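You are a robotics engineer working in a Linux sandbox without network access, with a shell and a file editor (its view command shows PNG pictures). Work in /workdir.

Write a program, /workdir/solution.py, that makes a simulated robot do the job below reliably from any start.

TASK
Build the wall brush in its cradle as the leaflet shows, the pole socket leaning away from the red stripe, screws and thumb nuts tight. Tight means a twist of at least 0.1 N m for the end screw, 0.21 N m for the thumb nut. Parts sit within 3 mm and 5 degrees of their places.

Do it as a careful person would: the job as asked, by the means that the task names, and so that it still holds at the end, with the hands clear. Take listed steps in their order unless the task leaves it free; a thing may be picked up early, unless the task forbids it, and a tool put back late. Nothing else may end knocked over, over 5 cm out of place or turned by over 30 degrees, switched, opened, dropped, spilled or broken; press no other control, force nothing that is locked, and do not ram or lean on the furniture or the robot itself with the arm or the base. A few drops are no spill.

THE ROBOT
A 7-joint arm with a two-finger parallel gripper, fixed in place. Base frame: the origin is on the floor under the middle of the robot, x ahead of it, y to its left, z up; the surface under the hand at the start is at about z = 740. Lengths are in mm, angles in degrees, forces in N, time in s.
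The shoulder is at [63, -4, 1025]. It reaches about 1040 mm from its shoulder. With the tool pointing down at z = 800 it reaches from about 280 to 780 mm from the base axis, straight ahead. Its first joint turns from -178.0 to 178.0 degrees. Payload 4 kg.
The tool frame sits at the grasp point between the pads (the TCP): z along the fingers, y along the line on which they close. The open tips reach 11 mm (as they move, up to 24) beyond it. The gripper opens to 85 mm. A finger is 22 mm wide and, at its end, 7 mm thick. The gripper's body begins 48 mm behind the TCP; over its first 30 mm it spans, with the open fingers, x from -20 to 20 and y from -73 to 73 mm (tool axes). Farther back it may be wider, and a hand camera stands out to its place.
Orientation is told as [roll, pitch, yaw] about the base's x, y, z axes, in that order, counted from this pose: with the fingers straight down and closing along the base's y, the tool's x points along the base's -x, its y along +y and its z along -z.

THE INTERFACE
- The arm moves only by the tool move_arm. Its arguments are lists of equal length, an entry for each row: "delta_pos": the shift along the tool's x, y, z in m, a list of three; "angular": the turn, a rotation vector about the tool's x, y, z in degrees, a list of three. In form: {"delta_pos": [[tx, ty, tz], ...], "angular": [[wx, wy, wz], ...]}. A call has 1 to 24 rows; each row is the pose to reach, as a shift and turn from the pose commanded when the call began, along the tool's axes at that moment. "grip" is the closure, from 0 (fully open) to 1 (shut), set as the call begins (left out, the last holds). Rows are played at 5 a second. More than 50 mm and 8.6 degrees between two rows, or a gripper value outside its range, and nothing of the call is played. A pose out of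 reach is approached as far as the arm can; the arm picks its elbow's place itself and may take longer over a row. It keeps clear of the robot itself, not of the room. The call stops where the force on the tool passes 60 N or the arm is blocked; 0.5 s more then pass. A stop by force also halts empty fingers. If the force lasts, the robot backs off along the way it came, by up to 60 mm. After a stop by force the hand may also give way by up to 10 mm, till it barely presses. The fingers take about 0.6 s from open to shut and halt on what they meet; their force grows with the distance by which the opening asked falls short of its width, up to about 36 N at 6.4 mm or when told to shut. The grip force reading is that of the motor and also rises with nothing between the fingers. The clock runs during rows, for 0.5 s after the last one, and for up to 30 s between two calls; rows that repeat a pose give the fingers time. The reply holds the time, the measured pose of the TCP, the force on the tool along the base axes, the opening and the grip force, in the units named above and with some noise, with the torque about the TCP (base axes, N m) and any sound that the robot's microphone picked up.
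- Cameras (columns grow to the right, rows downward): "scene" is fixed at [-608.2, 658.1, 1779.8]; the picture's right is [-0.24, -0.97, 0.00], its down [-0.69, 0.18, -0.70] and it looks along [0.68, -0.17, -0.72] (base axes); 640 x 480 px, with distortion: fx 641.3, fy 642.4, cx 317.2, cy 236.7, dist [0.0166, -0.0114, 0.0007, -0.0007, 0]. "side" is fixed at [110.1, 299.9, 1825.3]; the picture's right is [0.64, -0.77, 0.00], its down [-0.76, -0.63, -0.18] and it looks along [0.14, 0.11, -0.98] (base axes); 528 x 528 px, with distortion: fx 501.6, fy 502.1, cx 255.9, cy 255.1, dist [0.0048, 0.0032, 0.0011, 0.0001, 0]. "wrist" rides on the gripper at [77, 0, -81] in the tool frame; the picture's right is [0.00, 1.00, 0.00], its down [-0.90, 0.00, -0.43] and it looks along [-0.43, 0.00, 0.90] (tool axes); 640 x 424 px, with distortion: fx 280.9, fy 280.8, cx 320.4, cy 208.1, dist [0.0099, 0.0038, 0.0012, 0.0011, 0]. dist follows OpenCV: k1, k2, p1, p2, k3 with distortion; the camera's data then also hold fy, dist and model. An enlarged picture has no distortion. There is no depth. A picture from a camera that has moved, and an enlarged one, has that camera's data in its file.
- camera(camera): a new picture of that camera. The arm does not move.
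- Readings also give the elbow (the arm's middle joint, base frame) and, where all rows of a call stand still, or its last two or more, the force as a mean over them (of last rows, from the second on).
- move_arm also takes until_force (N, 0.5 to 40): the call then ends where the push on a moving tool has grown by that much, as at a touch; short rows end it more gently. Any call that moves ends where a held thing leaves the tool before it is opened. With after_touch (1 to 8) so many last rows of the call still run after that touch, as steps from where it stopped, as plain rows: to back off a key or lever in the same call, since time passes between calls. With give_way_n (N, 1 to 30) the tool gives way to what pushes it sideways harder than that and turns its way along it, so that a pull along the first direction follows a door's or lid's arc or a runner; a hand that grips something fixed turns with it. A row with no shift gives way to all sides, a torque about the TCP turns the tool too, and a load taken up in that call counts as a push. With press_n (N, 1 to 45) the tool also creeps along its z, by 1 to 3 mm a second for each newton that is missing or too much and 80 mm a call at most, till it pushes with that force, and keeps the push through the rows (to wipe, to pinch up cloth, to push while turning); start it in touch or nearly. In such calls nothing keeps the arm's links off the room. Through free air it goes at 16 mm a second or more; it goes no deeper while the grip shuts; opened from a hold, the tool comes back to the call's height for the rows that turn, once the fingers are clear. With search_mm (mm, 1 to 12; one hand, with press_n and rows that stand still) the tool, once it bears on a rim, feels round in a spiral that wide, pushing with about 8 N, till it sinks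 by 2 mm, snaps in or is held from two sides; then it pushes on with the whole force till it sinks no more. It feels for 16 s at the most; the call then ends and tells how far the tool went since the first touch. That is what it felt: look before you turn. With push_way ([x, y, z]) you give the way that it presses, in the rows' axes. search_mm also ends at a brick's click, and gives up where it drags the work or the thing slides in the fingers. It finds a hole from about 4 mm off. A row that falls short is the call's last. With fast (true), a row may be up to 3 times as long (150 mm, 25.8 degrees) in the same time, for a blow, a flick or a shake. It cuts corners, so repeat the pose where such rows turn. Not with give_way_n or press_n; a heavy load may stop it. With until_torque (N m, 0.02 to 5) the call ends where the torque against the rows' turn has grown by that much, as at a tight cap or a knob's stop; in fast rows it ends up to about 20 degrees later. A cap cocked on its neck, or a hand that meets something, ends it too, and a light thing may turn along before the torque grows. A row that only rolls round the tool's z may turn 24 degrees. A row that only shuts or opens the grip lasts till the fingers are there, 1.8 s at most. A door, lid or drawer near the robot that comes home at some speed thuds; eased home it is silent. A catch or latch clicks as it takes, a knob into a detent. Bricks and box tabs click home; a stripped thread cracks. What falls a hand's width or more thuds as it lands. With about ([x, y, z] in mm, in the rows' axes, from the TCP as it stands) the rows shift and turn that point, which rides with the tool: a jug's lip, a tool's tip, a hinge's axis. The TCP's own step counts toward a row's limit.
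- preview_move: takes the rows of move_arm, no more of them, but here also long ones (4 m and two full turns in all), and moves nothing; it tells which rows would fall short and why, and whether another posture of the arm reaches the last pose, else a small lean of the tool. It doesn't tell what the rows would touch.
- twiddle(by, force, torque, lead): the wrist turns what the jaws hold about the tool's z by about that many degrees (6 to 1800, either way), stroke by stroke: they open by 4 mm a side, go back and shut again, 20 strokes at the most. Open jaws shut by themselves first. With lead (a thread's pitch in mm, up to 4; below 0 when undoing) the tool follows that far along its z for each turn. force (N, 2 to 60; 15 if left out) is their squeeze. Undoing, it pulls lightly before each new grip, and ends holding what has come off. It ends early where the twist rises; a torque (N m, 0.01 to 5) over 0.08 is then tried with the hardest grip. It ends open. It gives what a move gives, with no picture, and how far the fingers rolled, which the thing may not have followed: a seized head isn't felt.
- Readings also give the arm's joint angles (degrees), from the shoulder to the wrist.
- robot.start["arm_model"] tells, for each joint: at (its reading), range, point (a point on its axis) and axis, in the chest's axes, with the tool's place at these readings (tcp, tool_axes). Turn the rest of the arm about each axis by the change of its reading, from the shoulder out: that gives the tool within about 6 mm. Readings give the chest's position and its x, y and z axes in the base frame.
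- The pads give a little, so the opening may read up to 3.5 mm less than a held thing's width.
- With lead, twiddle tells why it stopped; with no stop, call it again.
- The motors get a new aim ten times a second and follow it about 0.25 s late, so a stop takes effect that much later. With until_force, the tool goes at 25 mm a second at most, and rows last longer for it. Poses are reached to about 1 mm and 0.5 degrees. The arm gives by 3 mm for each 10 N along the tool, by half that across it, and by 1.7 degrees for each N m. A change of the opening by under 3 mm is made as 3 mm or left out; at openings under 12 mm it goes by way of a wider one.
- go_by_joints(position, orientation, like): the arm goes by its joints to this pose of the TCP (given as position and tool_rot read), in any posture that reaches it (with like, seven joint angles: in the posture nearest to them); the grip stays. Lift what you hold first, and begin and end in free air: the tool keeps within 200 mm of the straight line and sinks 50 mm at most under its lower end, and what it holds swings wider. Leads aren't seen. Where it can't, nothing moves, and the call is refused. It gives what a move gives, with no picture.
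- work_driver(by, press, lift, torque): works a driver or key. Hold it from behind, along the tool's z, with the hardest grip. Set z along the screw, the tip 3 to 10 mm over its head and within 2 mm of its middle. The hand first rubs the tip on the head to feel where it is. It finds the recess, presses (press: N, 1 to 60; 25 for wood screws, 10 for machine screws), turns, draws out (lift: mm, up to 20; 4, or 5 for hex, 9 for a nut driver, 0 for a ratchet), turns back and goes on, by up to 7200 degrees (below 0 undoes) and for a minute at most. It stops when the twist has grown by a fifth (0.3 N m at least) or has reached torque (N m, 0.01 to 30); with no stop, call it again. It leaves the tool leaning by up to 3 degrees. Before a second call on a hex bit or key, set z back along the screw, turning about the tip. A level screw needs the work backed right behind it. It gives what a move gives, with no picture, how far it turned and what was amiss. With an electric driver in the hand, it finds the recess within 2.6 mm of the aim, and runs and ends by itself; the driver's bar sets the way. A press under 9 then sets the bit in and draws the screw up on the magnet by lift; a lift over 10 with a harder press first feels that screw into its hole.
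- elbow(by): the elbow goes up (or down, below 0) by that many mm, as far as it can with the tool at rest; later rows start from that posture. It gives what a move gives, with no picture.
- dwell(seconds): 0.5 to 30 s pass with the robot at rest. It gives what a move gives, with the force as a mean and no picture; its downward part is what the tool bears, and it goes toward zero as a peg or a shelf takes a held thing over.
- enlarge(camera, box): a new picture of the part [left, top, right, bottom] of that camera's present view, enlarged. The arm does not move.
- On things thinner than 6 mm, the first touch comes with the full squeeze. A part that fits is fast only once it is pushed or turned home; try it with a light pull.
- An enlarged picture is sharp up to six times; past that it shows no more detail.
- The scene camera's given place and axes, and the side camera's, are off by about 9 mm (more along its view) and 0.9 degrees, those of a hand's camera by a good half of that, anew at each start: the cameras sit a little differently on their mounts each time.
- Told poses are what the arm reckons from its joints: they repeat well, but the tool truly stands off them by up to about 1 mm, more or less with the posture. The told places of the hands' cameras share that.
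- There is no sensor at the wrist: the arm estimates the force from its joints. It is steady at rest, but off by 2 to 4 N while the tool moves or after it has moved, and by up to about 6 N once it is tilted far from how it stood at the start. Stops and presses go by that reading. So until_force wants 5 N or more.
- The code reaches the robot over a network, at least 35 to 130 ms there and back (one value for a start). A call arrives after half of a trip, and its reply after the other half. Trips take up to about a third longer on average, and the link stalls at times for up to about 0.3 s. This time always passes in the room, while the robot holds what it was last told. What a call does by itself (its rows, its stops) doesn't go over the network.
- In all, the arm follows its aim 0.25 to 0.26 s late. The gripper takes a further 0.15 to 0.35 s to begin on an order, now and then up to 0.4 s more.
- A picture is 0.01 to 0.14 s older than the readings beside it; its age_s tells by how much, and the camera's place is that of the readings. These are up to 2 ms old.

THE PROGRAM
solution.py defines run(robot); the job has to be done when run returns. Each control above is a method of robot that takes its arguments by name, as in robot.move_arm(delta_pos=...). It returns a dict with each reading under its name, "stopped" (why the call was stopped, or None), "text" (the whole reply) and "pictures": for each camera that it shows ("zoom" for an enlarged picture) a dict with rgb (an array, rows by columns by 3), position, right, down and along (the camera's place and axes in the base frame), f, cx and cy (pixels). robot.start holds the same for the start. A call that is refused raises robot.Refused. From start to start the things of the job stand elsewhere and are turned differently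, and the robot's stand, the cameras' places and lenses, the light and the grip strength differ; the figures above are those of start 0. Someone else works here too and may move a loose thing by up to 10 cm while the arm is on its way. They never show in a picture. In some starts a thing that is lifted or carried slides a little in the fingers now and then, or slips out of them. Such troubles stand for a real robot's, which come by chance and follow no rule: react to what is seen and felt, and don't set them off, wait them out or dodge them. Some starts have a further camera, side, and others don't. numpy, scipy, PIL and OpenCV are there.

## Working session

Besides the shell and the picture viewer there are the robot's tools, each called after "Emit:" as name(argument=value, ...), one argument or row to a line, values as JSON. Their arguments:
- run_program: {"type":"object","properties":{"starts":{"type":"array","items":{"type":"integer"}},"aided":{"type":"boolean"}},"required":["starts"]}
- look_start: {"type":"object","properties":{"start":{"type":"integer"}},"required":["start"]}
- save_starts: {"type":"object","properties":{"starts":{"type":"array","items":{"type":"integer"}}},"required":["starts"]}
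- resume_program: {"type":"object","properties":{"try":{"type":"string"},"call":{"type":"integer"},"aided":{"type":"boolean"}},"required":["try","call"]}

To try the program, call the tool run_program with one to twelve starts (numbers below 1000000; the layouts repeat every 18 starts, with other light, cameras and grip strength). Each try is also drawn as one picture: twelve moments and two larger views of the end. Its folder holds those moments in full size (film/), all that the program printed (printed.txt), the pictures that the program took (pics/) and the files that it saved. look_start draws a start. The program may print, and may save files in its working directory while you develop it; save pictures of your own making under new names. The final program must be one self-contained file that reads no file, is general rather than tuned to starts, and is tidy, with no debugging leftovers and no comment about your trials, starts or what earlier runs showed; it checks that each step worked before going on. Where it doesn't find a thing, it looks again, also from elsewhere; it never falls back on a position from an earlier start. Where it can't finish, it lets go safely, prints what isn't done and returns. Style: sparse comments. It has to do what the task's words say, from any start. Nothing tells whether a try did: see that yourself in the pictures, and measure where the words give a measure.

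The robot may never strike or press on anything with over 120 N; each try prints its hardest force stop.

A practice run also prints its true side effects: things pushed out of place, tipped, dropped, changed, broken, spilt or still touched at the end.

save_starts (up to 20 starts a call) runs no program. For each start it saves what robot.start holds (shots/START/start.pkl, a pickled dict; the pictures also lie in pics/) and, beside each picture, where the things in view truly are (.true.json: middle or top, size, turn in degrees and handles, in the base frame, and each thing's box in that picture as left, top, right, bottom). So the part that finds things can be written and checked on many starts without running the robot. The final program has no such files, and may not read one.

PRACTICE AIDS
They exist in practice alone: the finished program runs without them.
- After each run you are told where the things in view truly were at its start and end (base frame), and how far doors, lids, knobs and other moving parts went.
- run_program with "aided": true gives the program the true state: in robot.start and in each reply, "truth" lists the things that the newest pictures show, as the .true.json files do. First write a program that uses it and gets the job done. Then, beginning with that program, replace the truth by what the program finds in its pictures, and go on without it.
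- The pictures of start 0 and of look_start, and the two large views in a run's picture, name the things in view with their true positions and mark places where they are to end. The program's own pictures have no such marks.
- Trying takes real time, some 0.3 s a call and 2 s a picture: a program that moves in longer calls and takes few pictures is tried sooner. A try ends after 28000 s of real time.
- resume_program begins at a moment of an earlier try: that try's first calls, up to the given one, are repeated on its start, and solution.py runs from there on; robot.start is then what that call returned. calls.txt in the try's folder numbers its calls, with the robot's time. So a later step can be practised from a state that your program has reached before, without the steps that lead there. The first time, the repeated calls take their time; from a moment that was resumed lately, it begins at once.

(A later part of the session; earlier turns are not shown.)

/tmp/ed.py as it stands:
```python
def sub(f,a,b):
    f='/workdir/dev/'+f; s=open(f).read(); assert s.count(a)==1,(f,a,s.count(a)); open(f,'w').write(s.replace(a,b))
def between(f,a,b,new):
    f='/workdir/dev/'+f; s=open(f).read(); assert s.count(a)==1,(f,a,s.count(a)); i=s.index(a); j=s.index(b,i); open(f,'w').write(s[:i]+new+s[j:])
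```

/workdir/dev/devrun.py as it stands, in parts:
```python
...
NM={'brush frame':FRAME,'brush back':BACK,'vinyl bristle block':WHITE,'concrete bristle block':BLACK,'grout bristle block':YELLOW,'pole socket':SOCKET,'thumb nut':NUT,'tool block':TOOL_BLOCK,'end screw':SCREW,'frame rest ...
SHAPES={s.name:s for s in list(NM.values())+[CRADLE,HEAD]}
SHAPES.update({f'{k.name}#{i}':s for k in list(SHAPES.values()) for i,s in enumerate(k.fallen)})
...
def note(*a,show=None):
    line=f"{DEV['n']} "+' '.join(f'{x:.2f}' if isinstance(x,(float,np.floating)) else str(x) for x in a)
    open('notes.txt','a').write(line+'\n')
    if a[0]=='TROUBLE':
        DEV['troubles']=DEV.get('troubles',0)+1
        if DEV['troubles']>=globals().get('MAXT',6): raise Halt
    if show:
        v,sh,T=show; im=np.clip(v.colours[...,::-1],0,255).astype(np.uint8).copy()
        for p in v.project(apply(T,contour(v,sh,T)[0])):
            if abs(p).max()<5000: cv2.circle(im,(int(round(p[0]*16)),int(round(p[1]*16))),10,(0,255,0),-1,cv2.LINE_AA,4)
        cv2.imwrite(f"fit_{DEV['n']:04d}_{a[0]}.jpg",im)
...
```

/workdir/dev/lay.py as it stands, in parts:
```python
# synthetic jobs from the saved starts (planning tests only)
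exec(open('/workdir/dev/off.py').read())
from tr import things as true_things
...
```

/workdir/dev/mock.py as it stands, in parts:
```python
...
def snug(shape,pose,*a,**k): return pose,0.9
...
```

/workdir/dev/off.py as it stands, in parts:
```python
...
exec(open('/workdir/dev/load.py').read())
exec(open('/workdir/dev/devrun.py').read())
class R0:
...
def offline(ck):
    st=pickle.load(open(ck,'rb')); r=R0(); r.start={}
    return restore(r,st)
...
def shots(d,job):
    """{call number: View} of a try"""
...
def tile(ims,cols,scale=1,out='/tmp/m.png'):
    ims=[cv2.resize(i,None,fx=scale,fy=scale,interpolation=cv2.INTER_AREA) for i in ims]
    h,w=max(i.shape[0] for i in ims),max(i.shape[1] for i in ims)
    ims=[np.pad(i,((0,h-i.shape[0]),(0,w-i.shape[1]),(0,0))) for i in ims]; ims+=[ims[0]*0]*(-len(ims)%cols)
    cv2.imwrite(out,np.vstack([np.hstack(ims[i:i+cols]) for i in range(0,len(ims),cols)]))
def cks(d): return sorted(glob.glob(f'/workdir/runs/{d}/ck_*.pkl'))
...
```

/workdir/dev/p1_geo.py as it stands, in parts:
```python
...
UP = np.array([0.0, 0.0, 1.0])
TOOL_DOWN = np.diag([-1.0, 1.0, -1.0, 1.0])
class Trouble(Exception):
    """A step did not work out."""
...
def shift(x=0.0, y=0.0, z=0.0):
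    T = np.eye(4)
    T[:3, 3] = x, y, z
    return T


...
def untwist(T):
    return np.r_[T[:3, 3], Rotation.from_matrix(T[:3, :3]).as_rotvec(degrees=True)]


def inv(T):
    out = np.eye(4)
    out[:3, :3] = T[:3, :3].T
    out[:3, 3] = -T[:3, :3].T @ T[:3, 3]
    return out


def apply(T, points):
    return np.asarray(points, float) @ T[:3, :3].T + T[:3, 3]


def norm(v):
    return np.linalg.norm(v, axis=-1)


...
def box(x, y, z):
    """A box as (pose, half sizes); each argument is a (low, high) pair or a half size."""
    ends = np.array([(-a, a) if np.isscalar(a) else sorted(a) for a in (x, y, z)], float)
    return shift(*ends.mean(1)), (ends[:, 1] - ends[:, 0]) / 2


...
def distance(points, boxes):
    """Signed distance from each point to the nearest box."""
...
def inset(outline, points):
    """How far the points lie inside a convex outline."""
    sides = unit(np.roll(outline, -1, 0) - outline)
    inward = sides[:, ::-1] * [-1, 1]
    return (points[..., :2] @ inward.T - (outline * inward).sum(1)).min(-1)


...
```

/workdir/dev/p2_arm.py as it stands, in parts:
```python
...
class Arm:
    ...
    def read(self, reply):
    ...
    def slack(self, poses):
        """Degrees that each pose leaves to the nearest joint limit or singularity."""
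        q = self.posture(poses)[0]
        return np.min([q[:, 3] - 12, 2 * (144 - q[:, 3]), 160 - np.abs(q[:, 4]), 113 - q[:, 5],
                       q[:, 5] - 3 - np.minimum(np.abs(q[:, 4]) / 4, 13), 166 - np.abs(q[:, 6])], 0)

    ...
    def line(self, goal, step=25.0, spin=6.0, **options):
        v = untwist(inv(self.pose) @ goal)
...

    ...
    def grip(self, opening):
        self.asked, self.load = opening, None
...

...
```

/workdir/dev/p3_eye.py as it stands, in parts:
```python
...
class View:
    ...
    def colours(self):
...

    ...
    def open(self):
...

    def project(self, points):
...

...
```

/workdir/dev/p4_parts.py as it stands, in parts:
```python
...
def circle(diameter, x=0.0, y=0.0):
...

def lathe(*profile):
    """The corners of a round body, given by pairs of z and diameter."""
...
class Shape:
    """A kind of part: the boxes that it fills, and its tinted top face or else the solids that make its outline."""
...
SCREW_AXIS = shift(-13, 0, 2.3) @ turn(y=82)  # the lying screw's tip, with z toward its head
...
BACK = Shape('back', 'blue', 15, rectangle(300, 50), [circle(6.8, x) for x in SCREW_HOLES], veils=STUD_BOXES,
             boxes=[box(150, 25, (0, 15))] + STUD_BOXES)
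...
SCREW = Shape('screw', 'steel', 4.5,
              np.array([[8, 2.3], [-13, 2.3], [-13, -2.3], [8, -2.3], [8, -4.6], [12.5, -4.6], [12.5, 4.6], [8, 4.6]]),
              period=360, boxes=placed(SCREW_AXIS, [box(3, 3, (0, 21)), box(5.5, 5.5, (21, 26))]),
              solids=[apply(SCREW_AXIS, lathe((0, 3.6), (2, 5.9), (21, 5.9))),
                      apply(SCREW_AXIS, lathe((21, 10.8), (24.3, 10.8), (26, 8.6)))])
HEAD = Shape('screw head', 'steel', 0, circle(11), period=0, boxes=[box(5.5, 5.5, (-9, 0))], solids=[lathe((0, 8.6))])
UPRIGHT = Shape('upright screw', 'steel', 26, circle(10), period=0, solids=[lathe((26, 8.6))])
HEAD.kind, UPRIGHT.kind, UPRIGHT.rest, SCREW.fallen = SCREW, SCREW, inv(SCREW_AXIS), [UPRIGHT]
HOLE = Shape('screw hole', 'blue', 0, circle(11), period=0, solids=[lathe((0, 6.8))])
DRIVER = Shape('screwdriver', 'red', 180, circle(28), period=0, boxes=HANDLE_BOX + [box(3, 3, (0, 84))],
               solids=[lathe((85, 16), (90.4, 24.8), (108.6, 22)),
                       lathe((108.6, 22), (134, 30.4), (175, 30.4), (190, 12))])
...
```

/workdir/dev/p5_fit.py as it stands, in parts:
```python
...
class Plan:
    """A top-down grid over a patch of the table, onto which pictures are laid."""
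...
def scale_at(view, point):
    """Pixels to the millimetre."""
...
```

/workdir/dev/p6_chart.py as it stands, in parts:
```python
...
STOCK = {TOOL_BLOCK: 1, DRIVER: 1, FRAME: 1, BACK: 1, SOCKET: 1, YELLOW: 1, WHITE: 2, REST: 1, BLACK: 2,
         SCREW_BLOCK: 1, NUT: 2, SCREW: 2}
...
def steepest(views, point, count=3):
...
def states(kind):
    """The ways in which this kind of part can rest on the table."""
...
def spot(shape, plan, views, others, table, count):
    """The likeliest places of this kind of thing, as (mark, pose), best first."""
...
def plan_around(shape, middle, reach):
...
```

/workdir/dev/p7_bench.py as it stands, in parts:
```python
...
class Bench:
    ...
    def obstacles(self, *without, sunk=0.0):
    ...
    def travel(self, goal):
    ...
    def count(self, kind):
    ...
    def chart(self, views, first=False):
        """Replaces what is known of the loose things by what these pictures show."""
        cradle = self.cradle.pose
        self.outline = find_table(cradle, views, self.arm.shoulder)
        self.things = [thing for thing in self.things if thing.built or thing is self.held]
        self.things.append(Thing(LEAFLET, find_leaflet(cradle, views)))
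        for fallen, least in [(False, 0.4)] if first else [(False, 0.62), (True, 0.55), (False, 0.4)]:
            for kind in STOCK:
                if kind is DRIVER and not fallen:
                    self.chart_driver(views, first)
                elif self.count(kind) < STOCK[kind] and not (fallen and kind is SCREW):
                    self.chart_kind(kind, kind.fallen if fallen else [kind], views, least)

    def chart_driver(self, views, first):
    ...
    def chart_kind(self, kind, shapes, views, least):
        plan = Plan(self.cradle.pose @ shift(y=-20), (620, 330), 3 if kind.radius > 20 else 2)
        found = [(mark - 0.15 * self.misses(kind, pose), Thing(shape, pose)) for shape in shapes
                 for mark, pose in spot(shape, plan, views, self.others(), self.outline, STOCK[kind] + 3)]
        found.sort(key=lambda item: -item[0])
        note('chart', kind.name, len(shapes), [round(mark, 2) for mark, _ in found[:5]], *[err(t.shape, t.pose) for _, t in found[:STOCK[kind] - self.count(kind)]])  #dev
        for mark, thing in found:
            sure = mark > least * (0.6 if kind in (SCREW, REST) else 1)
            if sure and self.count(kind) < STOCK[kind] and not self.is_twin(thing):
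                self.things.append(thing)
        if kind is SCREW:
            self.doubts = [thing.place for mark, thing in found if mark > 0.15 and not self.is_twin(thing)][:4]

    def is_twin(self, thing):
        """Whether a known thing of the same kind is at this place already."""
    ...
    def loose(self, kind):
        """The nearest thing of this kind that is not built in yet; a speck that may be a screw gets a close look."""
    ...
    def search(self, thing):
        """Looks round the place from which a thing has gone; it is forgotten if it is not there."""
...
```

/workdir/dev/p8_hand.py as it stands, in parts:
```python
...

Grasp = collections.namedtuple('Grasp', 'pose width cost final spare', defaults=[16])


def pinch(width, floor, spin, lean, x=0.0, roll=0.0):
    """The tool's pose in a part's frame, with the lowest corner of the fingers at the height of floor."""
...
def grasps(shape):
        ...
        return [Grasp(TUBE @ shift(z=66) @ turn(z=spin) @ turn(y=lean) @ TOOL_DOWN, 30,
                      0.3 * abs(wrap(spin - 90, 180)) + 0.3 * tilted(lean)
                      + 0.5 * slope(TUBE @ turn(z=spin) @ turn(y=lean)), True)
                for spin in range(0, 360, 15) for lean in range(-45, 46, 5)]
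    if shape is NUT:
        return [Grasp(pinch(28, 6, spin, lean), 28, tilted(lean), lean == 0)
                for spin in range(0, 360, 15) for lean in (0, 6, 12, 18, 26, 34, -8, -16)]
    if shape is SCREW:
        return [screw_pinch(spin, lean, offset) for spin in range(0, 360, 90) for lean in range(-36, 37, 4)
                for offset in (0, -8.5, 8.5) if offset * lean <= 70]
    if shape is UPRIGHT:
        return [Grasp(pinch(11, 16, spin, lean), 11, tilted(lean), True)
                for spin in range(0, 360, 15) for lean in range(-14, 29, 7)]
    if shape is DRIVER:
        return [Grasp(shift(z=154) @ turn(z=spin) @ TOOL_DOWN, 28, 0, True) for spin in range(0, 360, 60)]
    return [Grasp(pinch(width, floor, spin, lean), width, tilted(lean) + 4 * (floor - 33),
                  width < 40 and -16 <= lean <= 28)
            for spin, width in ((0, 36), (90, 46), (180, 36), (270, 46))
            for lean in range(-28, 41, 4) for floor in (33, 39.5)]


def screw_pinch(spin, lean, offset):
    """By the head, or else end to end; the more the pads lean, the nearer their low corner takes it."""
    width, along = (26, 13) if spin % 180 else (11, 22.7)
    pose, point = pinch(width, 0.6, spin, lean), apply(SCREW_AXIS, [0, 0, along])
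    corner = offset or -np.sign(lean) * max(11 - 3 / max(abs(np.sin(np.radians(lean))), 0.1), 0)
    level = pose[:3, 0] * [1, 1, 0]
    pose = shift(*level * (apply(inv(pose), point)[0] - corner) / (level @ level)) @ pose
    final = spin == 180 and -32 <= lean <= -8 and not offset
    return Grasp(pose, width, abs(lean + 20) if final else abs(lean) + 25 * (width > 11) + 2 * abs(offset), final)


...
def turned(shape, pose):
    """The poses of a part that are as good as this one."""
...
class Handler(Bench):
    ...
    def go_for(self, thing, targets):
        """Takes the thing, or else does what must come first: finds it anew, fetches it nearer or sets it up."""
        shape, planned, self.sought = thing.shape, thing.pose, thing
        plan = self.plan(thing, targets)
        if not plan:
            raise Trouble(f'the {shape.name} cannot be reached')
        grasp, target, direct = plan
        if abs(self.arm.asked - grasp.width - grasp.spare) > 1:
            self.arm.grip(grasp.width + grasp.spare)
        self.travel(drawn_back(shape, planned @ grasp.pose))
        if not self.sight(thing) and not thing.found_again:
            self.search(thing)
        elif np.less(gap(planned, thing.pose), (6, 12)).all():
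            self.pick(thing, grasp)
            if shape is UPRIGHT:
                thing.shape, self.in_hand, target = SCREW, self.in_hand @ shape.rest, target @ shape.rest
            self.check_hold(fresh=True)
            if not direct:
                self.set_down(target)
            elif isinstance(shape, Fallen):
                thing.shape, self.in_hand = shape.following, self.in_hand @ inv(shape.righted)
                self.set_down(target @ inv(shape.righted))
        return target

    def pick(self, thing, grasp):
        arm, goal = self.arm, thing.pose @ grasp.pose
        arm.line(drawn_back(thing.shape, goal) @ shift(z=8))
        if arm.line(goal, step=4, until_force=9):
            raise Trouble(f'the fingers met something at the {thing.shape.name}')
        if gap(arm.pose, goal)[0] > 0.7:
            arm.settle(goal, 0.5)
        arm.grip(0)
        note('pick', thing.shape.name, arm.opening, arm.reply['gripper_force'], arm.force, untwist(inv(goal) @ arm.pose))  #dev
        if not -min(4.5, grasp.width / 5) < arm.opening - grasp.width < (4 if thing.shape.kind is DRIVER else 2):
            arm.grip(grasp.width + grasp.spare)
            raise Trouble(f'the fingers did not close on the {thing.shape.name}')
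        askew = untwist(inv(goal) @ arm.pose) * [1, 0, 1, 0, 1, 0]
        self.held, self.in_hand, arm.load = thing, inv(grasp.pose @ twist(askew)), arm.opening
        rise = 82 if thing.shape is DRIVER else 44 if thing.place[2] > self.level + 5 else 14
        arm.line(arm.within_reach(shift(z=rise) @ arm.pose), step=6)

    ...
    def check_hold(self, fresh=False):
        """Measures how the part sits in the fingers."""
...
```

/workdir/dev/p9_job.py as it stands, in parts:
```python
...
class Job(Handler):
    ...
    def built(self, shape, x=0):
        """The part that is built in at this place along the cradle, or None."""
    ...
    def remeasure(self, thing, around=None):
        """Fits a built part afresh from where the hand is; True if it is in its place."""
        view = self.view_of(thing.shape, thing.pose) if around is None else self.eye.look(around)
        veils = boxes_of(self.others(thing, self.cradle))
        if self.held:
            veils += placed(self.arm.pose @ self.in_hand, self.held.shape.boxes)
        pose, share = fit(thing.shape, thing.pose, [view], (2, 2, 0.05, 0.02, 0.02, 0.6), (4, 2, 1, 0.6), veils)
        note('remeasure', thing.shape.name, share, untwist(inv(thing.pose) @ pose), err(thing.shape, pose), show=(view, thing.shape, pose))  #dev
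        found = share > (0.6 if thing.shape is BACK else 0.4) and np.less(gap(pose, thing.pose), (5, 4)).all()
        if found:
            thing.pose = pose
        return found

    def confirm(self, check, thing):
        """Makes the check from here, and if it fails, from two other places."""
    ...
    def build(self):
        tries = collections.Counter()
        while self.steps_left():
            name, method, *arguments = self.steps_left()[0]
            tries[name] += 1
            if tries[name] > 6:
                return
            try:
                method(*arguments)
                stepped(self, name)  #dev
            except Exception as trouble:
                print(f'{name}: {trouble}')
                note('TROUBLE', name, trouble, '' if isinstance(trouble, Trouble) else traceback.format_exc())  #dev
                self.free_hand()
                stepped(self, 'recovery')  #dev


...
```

```bash
cd /workdir; for d in runs/03[2-7]_start* runs/043_start*; do [ -f $d/moves.txt ] && grep -H 'held thing left' $d/moves.txt | grep -E ' w(0|1|2|3|4|5|6|7|8|9|10)\.[0-9] ' | cut -c6-220 | sed 's/F\[.*q\[/q[/' ; done | head -30; for s in 131 141 152; do n=$(grep -m1 'TROUBLE the screw.*slipped' runs/043_start$s/notes.txt | cut -d' ' -f1); awk -v n=$n '$1>=n-6 && $1<=n' runs/043_start$s/moves.txt | cut -c1-130; done
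```

```text
032_start59/moves.txt:167 move_arm 15 [-190.4  -23.8  -60.1] [ 0.1  0.3 44.9] -> [342.4, 514.3, 905.9] [0.0, 0.4, -22.6] q[55.4, 44.8, -11.3, 66.4, 8.0, 69.6, 91.2] stoppe
032_start71/moves.txt:657 move_arm 14 [  58.4 -100.7    0. ] [ -0.1  -0.  -83. ] -> [371.1, 77.2, 943.3] [-0.2, 0.0, -176.2] q[-2.1, 10.2, -17.9, 116.8, 3.6, 53.5, -14.0]
032_start72/moves.txt:217 move_arm 14 [-125.8   69.1 -165.8] [ 23.5   9.9 -33.8] -> [317.8, 390.5, 968.7] [-25.8, 5.5, 113.5] q[96.2, 18.5, 32.8, 108.7, 17.1, 40.8, -142.9
033_start73/moves.txt:394 move_arm 14 [  65.6 -117.7 -107. ] [-0.3 -0.2 58.9] -> [388.3, 306.1, 884.6] [-0.2, 0.1, -113.3] q[50.8, 29.2, 11.8, 100.3, -7.7, 51.3, 31.1] st
033_start76/moves.txt:111 move_arm 14 [-150.7   18.9  -92. ] [-11.5  -8.3  82.1] -> [335.2, 645.8, 840.2] [-3.1, 5.6, -111.0] q[62.7, 61.6, -8.2, 43.4, 4.1, 69.9, 1.7] st
033_start77/moves.txt:201 move_arm 14 [-89.1 -94.8 -91.4] [-0.3  0.2 56.4] -> [263.7, 525.2, 901.8] [-0.4, -0.1, 31.3] q[59.4, 42.9, -18.2, 72.4, 13.8, 66.9, 132.9] stop
033_start84/moves.txt:441 move_arm 14 [-90.4 -67.9 -16.3] [-29.8 -13.4  72.3] -> [615.5, 395.5, 892.1] [31.2, 4.7, -137.3] q[59.2, 59.6, 28.8, 49.3, 7.2, 71.1, -5.2] stopp
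037_start134/moves.txt:239 move_arm 14 [ 10.4 -95.2   0. ] [ -0.1   0.2 -83.3] -> [237.1, 576.6, 887.7] [-0.2, 0.0, -47.0] q[70.6, 47.7, -4.6, 63.2, 3.5, 69.4, 58.1] stopped
043_start126/moves.txt:202 move_arm 4 [  0.   0. -14.] [0. 0. 0.] -> [449.4, 543.1, 779.1] [0.1, 0.2, -28.7] q[53.8, 63.9, -1.0, 48.8, 0.7, 67.2, 96.8] stopped in row 4:
043_start128/moves.txt:116 move_arm 14 [-102.1  123.1  -91.8] [ 0.2  0.1 59.7] -> [185.9, 620.9, 902.3] [0.0, 0.0, -91.0] q[79.3, 51.2, 2.3, 52.8, -1.9, 76.0, 11.6] stopped
043_start131/moves.txt:259 move_arm 14 [ -30.2 -269.4  -37.4] [ 0.3 -0.3 71.1] -> [400.8, 296.5, 816.3] [-0.2, -0.3, -165.5] q[37.5, 36.4, -4.7, 103.1, 3.8, 40.9, -29.6] s
043_start141/moves.txt:219 move_arm 14 [-130.7  -40.9 -107.1] [  0.   -0.2 -56.4] -> [433.5, 509.4, 885.8] [0.1, 0.0, -151.8] q[48.3, 52.7, -13.5, 54.4, 11.2, 74.0, -31.6]
043_start141/moves.txt:289 move_arm 14 [-101.2  113.2 -217.7] [ 11.6  -1.1 -29.1] -> [614.7, 37.8, 1000.5] [-0.1, -20.2, 39.2] q[9.4, 25.7, 19.9, 86.6, -27.6, 57.6, -120.
043_start152/moves.txt:104 move_arm 15 [-212.2  -51.9  -61.1] [ 0.1  0.5 39.2] -> [188.0, 517.7, 901.3] [-0.1, 0.5, -17.5] q[65.7, 39.0, -17.5, 80.0, 11.7, 62.8, 77.6] stopp
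043_start152/moves.txt:208 move_arm 14 [-135.   151.1  -92.5] [-0.1 -0.  59.9] -> [91.1, 589.0, 902.5] [-0.3, 0.0, -104.9] q[91.8, 44.7, 10.5, 66.5, -8.2, 69.5, -6.3] sto
043_start152/moves.txt:277 move_arm 14 [   5.6 -101.2    1.7] [  0.2   0.2 -82.9] -> [169.4, 556.4, 886.9] [-0.1, 1.0, -0.4] q[65.1, 45.7, -25.9, 72.3, 18.9, 66.4, 87.9] st
254 move_arm 2 [2.3 1.2 9.1] [ 0.1 -0.1 -0.7] -> [428.8, 253.3, 798.1] [0.1, 0.0, -152.7] F[-1.0, -2.0, 0.7] M[0.2, -0.02, 0.06] w
255 move_arm 10 [ 0.4 -0.6 33.3] [ 0.1  0.  -0.3] -> [428.4, 253.8, 764.6] [0.1, 0.0, -152.2] F[0.2, -1.4, 0.3] M[0.21, 0.17, 0.02
256 move_arm 5 [0. 0. 0.] [0. 0. 0.] -> [428.5, 253.8, 764.7] [0.1, 0.0, -152.2] F[0.1, -1.4, 0.3] M[0.24, 0.16, 0.02] w10.8 q[29.
257 move_arm 4 [  0.   0. -14.] [0. 0. 0.] -> [429.3, 253.9, 779.9] [0.1, 0.0, -152.2] F[0.9, -1.8, -0.7] M[0.16, 0.18, 0.19] w10.
259 move_arm 14 [ -30.2 -269.4  -37.4] [ 0.3 -0.3 71.1] -> [400.8, 296.5, 816.3] [-0.2, -0.3, -165.5] F[0.1, -1.0, 0.5] M[-0.02, 0
214 move_arm 2 [ 2.  -1.5  7.7] [0.  0.1 1.8] -> [473.6, 504.2, 797.6] [-0.1, 0.0, -168.9] F[1.3, 0.0, -0.6] M[0.17, 0.25, -0.09] 
215 move_arm 10 [ 0.3 -0.4 33.3] [-0.1 -0.  -0.1] -> [473.8, 504.8, 764.4] [-0.1, 0.0, -168.9] F[0.1, 0.5, -0.9] M[0.07, 0.06, -0.
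216 move_arm 5 [0. 0. 0.] [0. 0. 0.] -> [473.8, 504.8, 764.4] [-0.1, 0.0, -168.9] F[0.1, 0.5, -0.9] M[0.05, 0.09, -0.17] w25.9 q[4
217 move_arm 4 [  0.  -0. -14.] [0. 0. 0.] -> [474.0, 505.2, 778.9] [-0.1, 0.0, -168.9] F[-1.3, 1.5, -1.8] M[-0.11, -0.16, -0.24] 
219 move_arm 14 [-130.7  -40.9 -107.1] [  0.   -0.2 -56.4] -> [433.5, 509.4, 885.8] [0.1, 0.0, -151.8] F[0.9, 1.4, -1.0] M[-0.05, 
271 move_arm 10 [ 0.1 -0.3 35. ] [-0.2  0.1 -0.1] -> [432.7, 612.5, 764.2] [-0.2, -0.1, 142.3] F[1.3, -0.5, 0.1] M[-0.03, 0.41, 0.
272 move_arm 5 [0. 0. 0.] [0. 0. 0.] -> [432.8, 612.6, 764.6] [-0.2, -0.1, 142.3] F[2.1, -0.3, 0.5] M[-0.06, 0.45, 0.11] w10.4 q[6
273 move_arm 4 [ -0.  -0. -14.] [0. 0. 0.] -> [432.6, 612.8, 778.6] [-0.2, -0.1, 142.3] F[0.4, -0.7, -1.4] M[0.09, 0.12, -0.05] w1
275 move_arm 14 [ -47.    59.4 -107.4] [ -0.2  -0.2 -59.1] -> [359.2, 594.7, 885.4] [0.0, -0.1, -158.6] F[2.7, 0.7, 1.2] M[-0.07, 
276 move_arm 14 [-99.9 -17.2  -0.3] [  0.4  -0.3 -82.8] -> [260.3, 573.8, 886.5] [-0.6, -0.1, -75.8] F[1.8, -0.5, -2.1] M[0.19, 0.
277 move_arm 14 [   5.6 -101.2    1.7] [  0.2   0.2 -82.9] -> [169.4, 556.4, 886.9] [-0.1, 1.0, -0.4] F[1.7, -0.5, -2.0] M[0.19, 0
```

```bash
cd /workdir; grep -l 'upright' runs/*/notes.txt | tr '\n' ' '; grep -h -E 'pick upright|sight upright' runs/0[23]*/notes.txt | cut -c1-140 | head; cat > /tmp/t45.py <<'E'
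exec(open('/workdir/dev/off.py').read())
ims=[]
for d,ck,p,ns in (('043_start152','0292',[178,555,750.],(281,284,290,292,295,301,313,323)),('043_start141','0226',[449,490,748.],(223,226,231,241,245,247,258))):
    job=offline([c for c in cks(d) if ck in c][0]); S=shots(d,job); p=np.array(p); print(apply(inv(job.cradle.pose),p))
    for n in ns:
        v=S[n]; c=v.project(p); k=scale_at(v,p)*45/160
        im=np.clip(v.colours[...,::-1]*1.3,0,255).astype(np.uint8)
        im=cv2.warpAffine(im,np.array([[k,0,c[0]-160*k],[0,k,c[1]-160*k]]),(320,320),flags=cv2.WARP_INVERSE_MAP|cv2.INTER_LINEAR)
        cv2.putText(im,str(n),(5,20),0,0.6,(0,255,255),2); ims.append(im)
tile(ims,5,0.8)
E
python3 /tmp/t45.py
```

```text
runs/032_start62/notes.txt runs/032_start68/notes.txt runs/033_start75/notes.txt runs/033_start77/notes.txt runs/033_start80/notes.txt runs/033_start81/notes.txt runs/033_start87/notes.txt runs/035_start104/notes.txt runs/035_start90/notes.txt runs/035_start93/notes.txt runs/035_start94/notes.txt runs/035_start96/notes.txt runs/043_start152/notes.txt 408 sight upright screw -1.48 [0.2 0.7 0.  0.  0.  0. ] [true [-417.4  511.    -9.3] y-164 t82]
358 sight upright screw -1.48 [1.5 1.7 0.  0.  0.  0. ] [true [-307.2  125.5   -9.4] y79 t82]
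381 sight upright screw -1.51 [0.2 1.1 0.  0.  0.  0. ] [true [-215.5  240.2   -9.4] y79 t82]
263 sight upright screw -1.52 [-1.8 -1.1  0.   0.   0.   0. ] [true [-301.7  464.5   -1.3] y137 t82]
[-216.   -47.2   10. ]
[-78.5  49.3   8. ]
```

View /tmp/m.png

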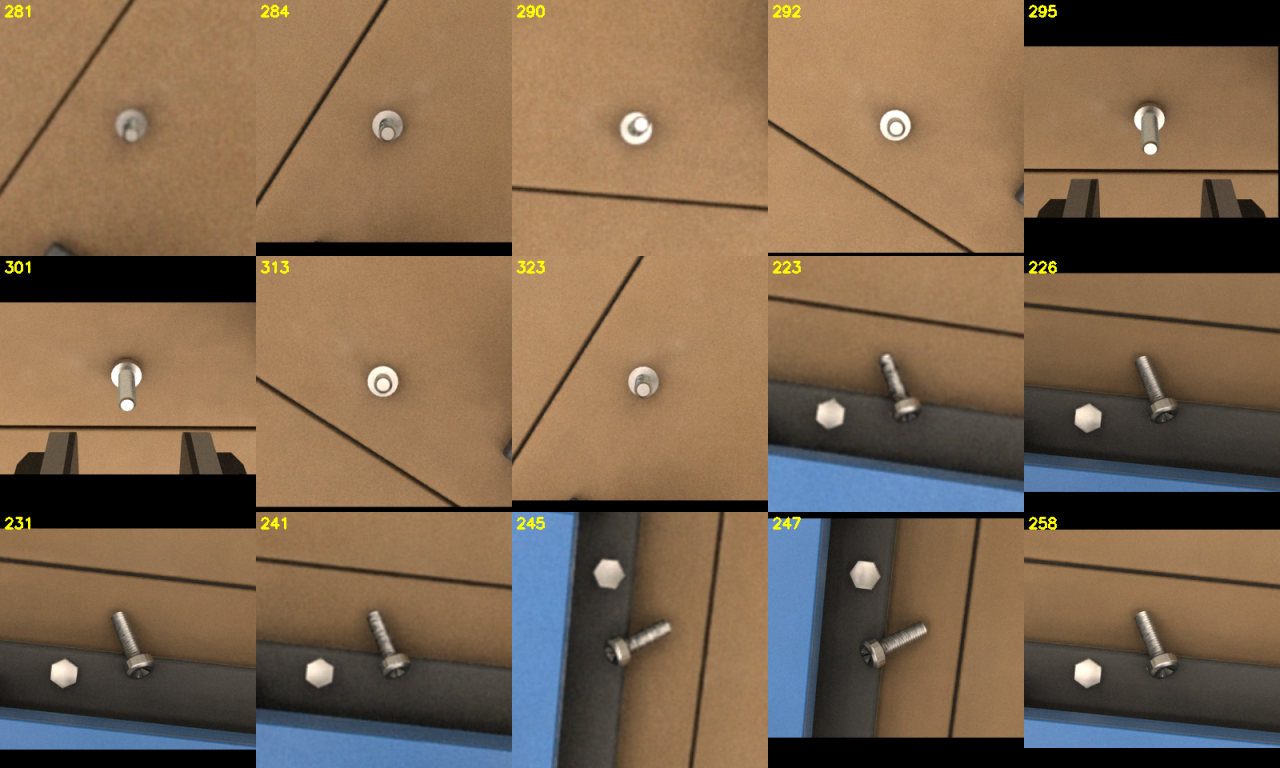

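```bash
cd /workdir; cp -r dev /tmp/dev_bak_043; grep -n 'UPRIGHT' dev/p*.py dev/sab.py | cut -c1-170; cat > /tmp/e46.py <<'E'
exec(open('/tmp/ed.py').read())
between('p4_parts.py',"UPRIGHT = Shape(","HOLE = Shape(","""UPRIGHT = Shape('screw on its head', 'steel', 5, circle(11), period=0, boxes=[box(5.5, 5.5, (0, 26))],
                solids=[lathe((1.7, 10.8), (5, 10.8)), lathe((5, 5.9), (24, 5.9), (26, 4.4))])
HEAD.kind, UPRIGHT.kind, SCREW.fallen = SCREW, SCREW, [UPRIGHT]
""")
between('p8_hand.py',"""        return [screw_pinch(spin, lean, offset) for""","""    if shape is DRIVER:
        return [Grasp(shift(z=154)""","""        return [screw_pinch(spin, lean, offset, *spot) for lean in range(-36, 37, 4) for offset in (0, -8.5, 8.5)
                for spin, *spot in SCREW_SPOTS if offset * lean <= 70 and (spot[0] > 6 or not offset)]
""")
sub('p8_hand.py','''def screw_pinch(spin, lean, offset):
    """By the head, or else end to end; the more the pads lean, the nearer their low corner takes it."""
    width, along = (26, 13) if spin % 180 else (11, 22.7)
''','''def screw_pinch(spin, lean, offset, width, along):
    """By the head, or else end to end or by the shank; the more the pads lean, the nearer their low corner takes it."""
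''')
sub('p8_hand.py','''    final = spin == 180 and -32 <= lean <= -8 and not offset
    return Grasp(pose, width, abs(lean + 20) if final else abs(lean) + 25 * (width > 11) + 2 * abs(offset), final)''','''    final = spin == 180 and width == 11 and -32 <= lean <= -8 and not offset
    return Grasp(pose, width, abs(lean + 20) if final else abs(lean) + 25 * (width != 11) + 2 * abs(offset), final)''')
sub('p8_hand.py','''defaults=[16])
''','''defaults=[16])
SCREW_SPOTS = [(side + spin, width, along) for side in (0, 180)
               for spin, width, along in ((0, 11, 22.7), (90, 26, 13), (0, 5.2, 4), (0, 5.2, -2))]
''')
sub('p8_hand.py','''        plan = self.plan(thing, targets)
        if not plan:''','''        if shape is UPRIGHT:
            return self.topple(thing)
        plan = self.plan(thing, targets)
        if not plan:''')
sub('p8_hand.py','''            if shape is UPRIGHT:
                thing.shape, self.in_hand, target = SCREW, self.in_hand @ shape.rest, target @ shape.rest
            self.check_hold(fresh=True)
''','''            if direct or shape is not SCREW:
                self.check_hold(fresh=True)
''')
sub('p8_hand.py','''    def pick(self, thing, grasp):''','''    def topple(self, screw):
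        """Nudges a screw that stands on its head toward free table, so that it lies down, and finds it again."""
        arm, boxes, choices = self.arm, self.obstacles(screw), []
        for spin, lean in itertools.product(range(0, 360, 15), (0, 12, 24, 36, -12)):
            path = [screw.pose @ pinch(0, 17, spin, lean) @ shift(0, y, z) for y, z in ((-17, -40), (-17, 0), (10, 0))]
            landing = screw.place + 25 * path[0][:3, 1] + 8 * UP
            if arm.slack(path).min() > 2 and self.room(path, 0, boxes) > 1:
                room = min(distance(landing[None], boxes[:-1])[0], 40) + min(inset(self.outline, landing[None])[0], 90)
                choices.append((room - abs(lean) / 4, path))
        if not choices:
            raise Trouble('the screw on its head cannot be reached')
        above, beside, through = max(choices, key=lambda choice: choice[0])[1]
        arm.grip(0)
        self.travel(above)
        if not arm.line(beside, step=4, until_force=8):
            arm.line(through, step=3, until_force=8)
        arm.line(arm.pose @ shift(z=-40), step=10)
        arm.grip(40)
        self.search(screw)

    def pick(self, thing, grasp):''')
sub('p7_bench.py','''                elif self.count(kind) < STOCK[kind] and not (fallen and kind is SCREW):
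                    self.chart_kind(kind, kind.fallen if fallen else [kind], views, least)
''','''                elif self.count(kind) < STOCK[kind] and kind is not SCREW:
                    self.chart_kind(kind, kind.fallen if fallen else [kind], views, least)
        if self.count(SCREW) < STOCK[SCREW]:
            found = self.chart_kind(SCREW, [SCREW] if first else states(SCREW), views, 0.4)
            self.doubts = [thing.place for mark, thing in found if mark > 0.15 and not self.is_twin(thing)][:4]
''')
sub('p7_bench.py','''        if kind is SCREW:
            self.doubts = [thing.place for mark, thing in found if mark > 0.15 and not self.is_twin(thing)][:4]

    def is_twin''','''        return found

    def is_twin''')
sub('p9_job.py','tries[name] > 6','tries[name] > 9')
sub('devrun.py',"globals().get('MAXT',6)","globals().get('MAXT',10)")
E
python3 /tmp/e46.py; cat > /tmp/t46.py <<'E'
exec(open('/workdir/dev/off.py').read())
import multiprocessing
def note(*a,show=None): pass
def one(a):
    d,ck,n,true,reach=a
    job=offline([c for c in cks(d) if ck in c][0]); S=shots(d,job); K=[k for k in S.files if k<=n]
    oth=[t for t in job.things if not (t.shape.kind is SCREW and not t.built)]; out=f'{d} {n} '
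    V=[S[n]] if reach else [S[k] for k in K[-21:]]
    for sh in (UPRIGHT,SCREW):
        plan=plan_around(sh,np.r_[true[:2],740],reach) if reach else Plan(job.cradle.pose @ shift(y=-20), (620, 330), 2)
        f=spot(sh,plan,V,oth,job.outline,5 if reach!=25 else 1)
        out+=' | '+' '.join(f"{m:.2f}{'*%.1f'%norm(p[:2,3]-true[:2]) if norm(p[:2,3]-true[:2])<15 else ''}" for m,p in f)
        if sh is UPRIGHT and f: out+=' snug %.2f'%snug(sh,f[0][1],steepest(V,f[0][1][:3,3])[0],(1,1,0,0,0,0))[1]
    return out
p=np.array([178,555,744.]); q=np.array([449,490,744.]); r=np.array([243,553,744.])
jobs=[('043_start152','0271' if 0 else '0346',n,p,k) for n,k in ((281,145),(284,25),(290,145),(292,25),(295,25),(301,25),(313,25),(323,25),(390,0),(329,0))][:-1]
jobs+=[('043_start141','0226',n,q,k) for n,k in ((223,145),(226,25),(247,25))]+[('037_start134','0246',n,r,145) for n in (242,244)]+[('037_start134','0268',303,r,0),('043_start131','0298',339,r,0)]
with multiprocessing.Pool(4) as P:
    for o in P.imap(one,jobs): print(o,flush=True)
job=offline([c for c in cks('043_start141') if '0226' in c][0]); t=job.loose(SCREW); print(t.shape.name,apply(inv(job.cradle.pose),t.place))
hole=job.built(BACK).pose@shift(-136,0,15); t0=time.time(); pl=job.plan(t,turned(SCREW, hole @ shift(z=-4) @ inv(SCREW_AXIS))); print(pl and (pl[0].width,pl[0].cost,pl[0].spare,untwist(pl[0].pose@TOOL_DOWN),pl[1][:3,3],pl[2]),time.time()-t0)
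E
sed -i "s/SHAPES={s.name:s for s in list(NM.values())+\[CRADLE,HEAD\]}/SHAPES={s.name:s for s in list(NM.values())+[CRADLE,HEAD]}/" dev/devrun.py; time python3 /tmp/t46.py
```

```text
dev/p4_parts.py:106:UPRIGHT = Shape('upright screw', 'steel', 26, circle(10), period=0, solids=[lathe((26, 8.6))])
dev/p4_parts.py:107:HEAD.kind, UPRIGHT.kind, UPRIGHT.rest, SCREW.fallen = SCREW, SCREW, inv(SCREW_AXIS), [UPRIGHT]
dev/p6_chart.py:98:    if shape is UPRIGHT:
dev/p6_chart.py:119:    return {DRIVER: kind.fallen, SCREW: [UPRIGHT, SCREW]}.get(kind, [kind] + kind.fallen)
dev/p8_hand.py:39:    if shape is UPRIGHT:
dev/p8_hand.py:212:            if shape is UPRIGHT:
043_start152 281  | 0.69*1.0 -0.23 -0.38 -0.50 -0.70 snug 0.80 | 0.34*8.9 0.08 0.06
043_start152 284  | 0.66*1.1 snug 0.80 | 0.35*11.8
043_start152 290  | 0.79*1.1 snug 0.86 | 0.32*7.8
043_start152 292  | 0.77*0.8 snug 0.88 | 0.31*10.1
043_start152 295  | 0.51*1.2 snug 0.69 | 0.68*8.4
043_start152 301  | 0.52*0.8 snug 0.70 | 0.67*8.5
043_start152 313  | 0.78*0.9 snug 0.88 | 0.31*9.5
043_start152 323  | 0.64*1.0 snug 0.79 | 0.33*11.6
043_start152 390  | 0.81*0.7 0.09 -0.07 -0.08 -0.23 snug 0.89 | 0.39*5.1 0.22 0.21 0.20 0.16
043_start141 223  | -0.21*2.0 -0.44 snug 0.31 | 0.36*8.3
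043_start141 226  | -0.33*6.9 snug 0.23 | 0.49*1.0
043_start141 247  | -0.43*5.8 snug 0.16 | 0.50*0.9
037_start134 242  | -0.31*6.5 snug 0.28 | 0.46*0.3
037_start134 244  | -0.27*8.1 -0.61 snug 0.32 | 0.61*2.3
037_start134 303  | 0.11 -0.11 -0.16 -0.24 -0.39 snug 0.44 | 0.43*0.5 0.21 0.21 0.20 0.15
043_start131 339  | -0.11 -0.15 -0.18 -0.36 -0.42 snug 0.33 | 0.23 0.21 0.20 0.19 0.13
screw [-78.2  48.4  -0. ]
None 1.2871098518371582
real	0m22.328s
user	0m38.103s
sys	0m2.612s
```

```bash
cd /workdir; wc -l dev/p*.py; cat /tmp/t46.py; cat /tmp/e46.py
```

```text
   199 dev/p1_geo.py
   228 dev/p2_arm.py
   102 dev/p3_eye.py
   160 dev/p4_parts.py
   241 dev/p5_fit.py
   189 dev/p6_chart.py
   291 dev/p7_bench.py
   403 dev/p8_hand.py
   337 dev/p9_job.py
  2150 total
exec(open('/workdir/dev/off.py').read())
def note(*a,show=None): pass
def one(a):
    d,ck,n,true,reach=a
    job=offline([c for c in cks(d) if ck in c][0]); S=shots(d,job); K=[k for k in S.files if k<=n]
    oth=[t for t in job.things if not (t.shape.kind is SCREW and not t.built)]; out=f'{d} {n} '
    V=[S[n]] if reach else [S[k] for k in K[-21:]]
    for sh in (UPRIGHT,SCREW):
        plan=plan_around(sh,np.r_[true[:2],740],reach) if reach else Plan(job.cradle.pose @ shift(y=-20), (620, 330), 2)
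        f=spot(sh,plan,V,oth,job.outline,5 if reach!=25 else 1)
        out+=' | '+' '.join(f"{m:.2f}{'*%.1f'%norm(p[:2,3]-true[:2]) if norm(p[:2,3]-true[:2])<15 else ''}" for m,p in f)
        if sh is UPRIGHT and f: out+=' snug %.2f'%snug(sh,f[0][1],steepest(V,f[0][1][:3,3])[0],(1,1,0,0,0,0))[1]
    return out
p=np.array([178,555,744.]); q=np.array([449,490,744.]); r=np.array([243,553,744.])
jobs=[('043_start152','0271' if 0 else '0346',n,p,k) for n,k in ((281,145),(284,25),(290,145),(292,25),(295,25),(301,25),(313,25),(323,25),(390,0),(329,0))][:-1]
jobs+=[('043_start141','0226',n,q,k) for n,k in ((223,145),(226,25),(247,25))]+[('037_start134','0246',n,r,145) for n in (242,244)]+[('037_start134','0268',303,r,0),('043_start131','0298',339,r,0)]
with multiprocessing.Pool(4) as P:
    for o in P.imap(one,jobs): print(o,flush=True)
job=offline([c for c in cks('043_start141') if '0226' in c][0]); t=job.loose(SCREW); print(t.shape.name,apply(inv(job.cradle.pose),t.place))
hole=job.built(BACK).pose@shift(-136,0,15); t0=time.time(); pl=job.plan(t,turned(SCREW, hole @ shift(z=-4) @ inv(SCREW_AXIS))); print(pl and (pl[0].width,pl[0].cost,pl[0].spare,untwist(pl[0].pose@TOOL_DOWN),pl[1][:3,3],pl[2]),time.time()-t0)
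exec(open('/tmp/ed.py').read())
between('p4_parts.py',"UPRIGHT = Shape(","HOLE = Shape(","""UPRIGHT = Shape('screw on its head', 'steel', 5, circle(11), period=0, boxes=[box(5.5, 5.5, (0, 26))],
                solids=[lathe((1.7, 10.8), (5, 10.8)), lathe((5, 5.9), (24, 5.9), (26, 4.4))])
HEAD.kind, UPRIGHT.kind, SCREW.fallen = SCREW, SCREW, [UPRIGHT]
""")
between('p8_hand.py',"""        return [screw_pinch(spin, lean, offset) for""","""    if shape is DRIVER:
        return [Grasp(shift(z=154)""","""        return [screw_pinch(spin, lean, offset, *spot) for lean in range(-36, 37, 4) for offset in (0, -8.5, 8.5)
                for spin, *spot in SCREW_SPOTS if offset * lean <= 70 and (spot[0] > 6 or not offset)]
""")
sub('p8_hand.py','''def screw_pinch(spin, lean, offset):
    """By the head, or else end to end; the more the pads lean, the nearer their low corner takes it."""
    width, along = (26, 13) if spin % 180 else (11, 22.7)
''','''def screw_pinch(spin, lean, offset, width, along):
    """By the head, or else end to end or by the shank; the more the pads lean, the nearer their low corner takes it."""
''')
sub('p8_hand.py','''    final = spin == 180 and -32 <= lean <= -8 and not offset
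    return Grasp(pose, width, abs(lean + 20) if final else abs(lean) + 25 * (width > 11) + 2 * abs(offset), final)''','''    final = spin == 180 and width == 11 and -32 <= lean <= -8 and not offset
    return Grasp(pose, width, abs(lean + 20) if final else abs(lean) + 25 * (width != 11) + 2 * abs(offset), final)''')
sub('p8_hand.py','''defaults=[16])
''','''defaults=[16])
SCREW_SPOTS = [(side + spin, width, along) for side in (0, 180)
               for spin, width, along in ((0, 11, 22.7), (90, 26, 13), (0, 5.2, 4), (0, 5.2, -2))]
''')
sub('p8_hand.py','''        plan = self.plan(thing, targets)
        if not plan:''','''        if shape is UPRIGHT:
            return self.topple(thing)
        plan = self.plan(thing, targets)
        if not plan:''')
sub('p8_hand.py','''            if shape is UPRIGHT:
                thing.shape, self.in_hand, target = SCREW, self.in_hand @ shape.rest, target @ shape.rest
            self.check_hold(fresh=True)
''','''            if direct or shape is not SCREW:
                self.check_hold(fresh=True)
''')
sub('p8_hand.py','''    def pick(self, thing, grasp):''','''    def topple(self, screw):
        """Nudges a screw that stands on its head toward free table, so that it lies down, and finds it again."""
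        arm, boxes, choices = self.arm, self.obstacles(screw), []
        for spin, lean in itertools.product(range(0, 360, 15), (0, 12, 24, 36, -12)):
            path = [screw.pose @ pinch(0, 17, spin, lean) @ shift(0, y, z) for y, z in ((-17, -40), (-17, 0), (10, 0))]
            landing = screw.place + 25 * path[0][:3, 1] + 8 * UP
            if arm.slack(path).min() > 2 and self.room(path, 0, boxes) > 1:
                room = min(distance(landing[None], boxes[:-1])[0], 40) + min(inset(self.outline, landing[None])[0], 90)
                choices.append((room - abs(lean) / 4, path))
        if not choices:
            raise Trouble('the screw on its head cannot be reached')
        above, beside, through = max(choices, key=lambda choice: choice[0])[1]
        arm.grip(0)
        self.travel(above)
        if not arm.line(beside, step=4, until_force=8):
            arm.line(through, step=3, until_force=8)
        arm.line(arm.pose @ shift(z=-40), step=10)
        arm.grip(40)
        self.search(screw)

    def pick(self, thing, grasp):''')
sub('p7_bench.py','''                elif self.count(kind) < STOCK[kind] and not (fallen and kind is SCREW):
                    self.chart_kind(kind, kind.fallen if fallen else [kind], views, least)
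''','''                elif self.count(kind) < STOCK[kind] and kind is not SCREW:
                    self.chart_kind(kind, kind.fallen if fallen else [kind], views, least)
        if self.count(SCREW) < STOCK[SCREW]:
            found = self.chart_kind(SCREW, [SCREW] if first else states(SCREW), views, 0.4)
            self.doubts = [thing.place for mark, thing in found if mark > 0.15 and not self.is_twin(thing)][:4]
''')
sub('p7_bench.py','''        if kind is SCREW:
            self.doubts = [thing.place for mark, thing in found if mark > 0.15 and not self.is_twin(thing)][:4]

    def is_twin''','''        return found

    def is_twin''')
sub('p9_job.py','tries[name] > 6','tries[name] > 9')
sub('devrun.py',"globals().get('MAXT',6)","globals().get('MAXT',10)")
```

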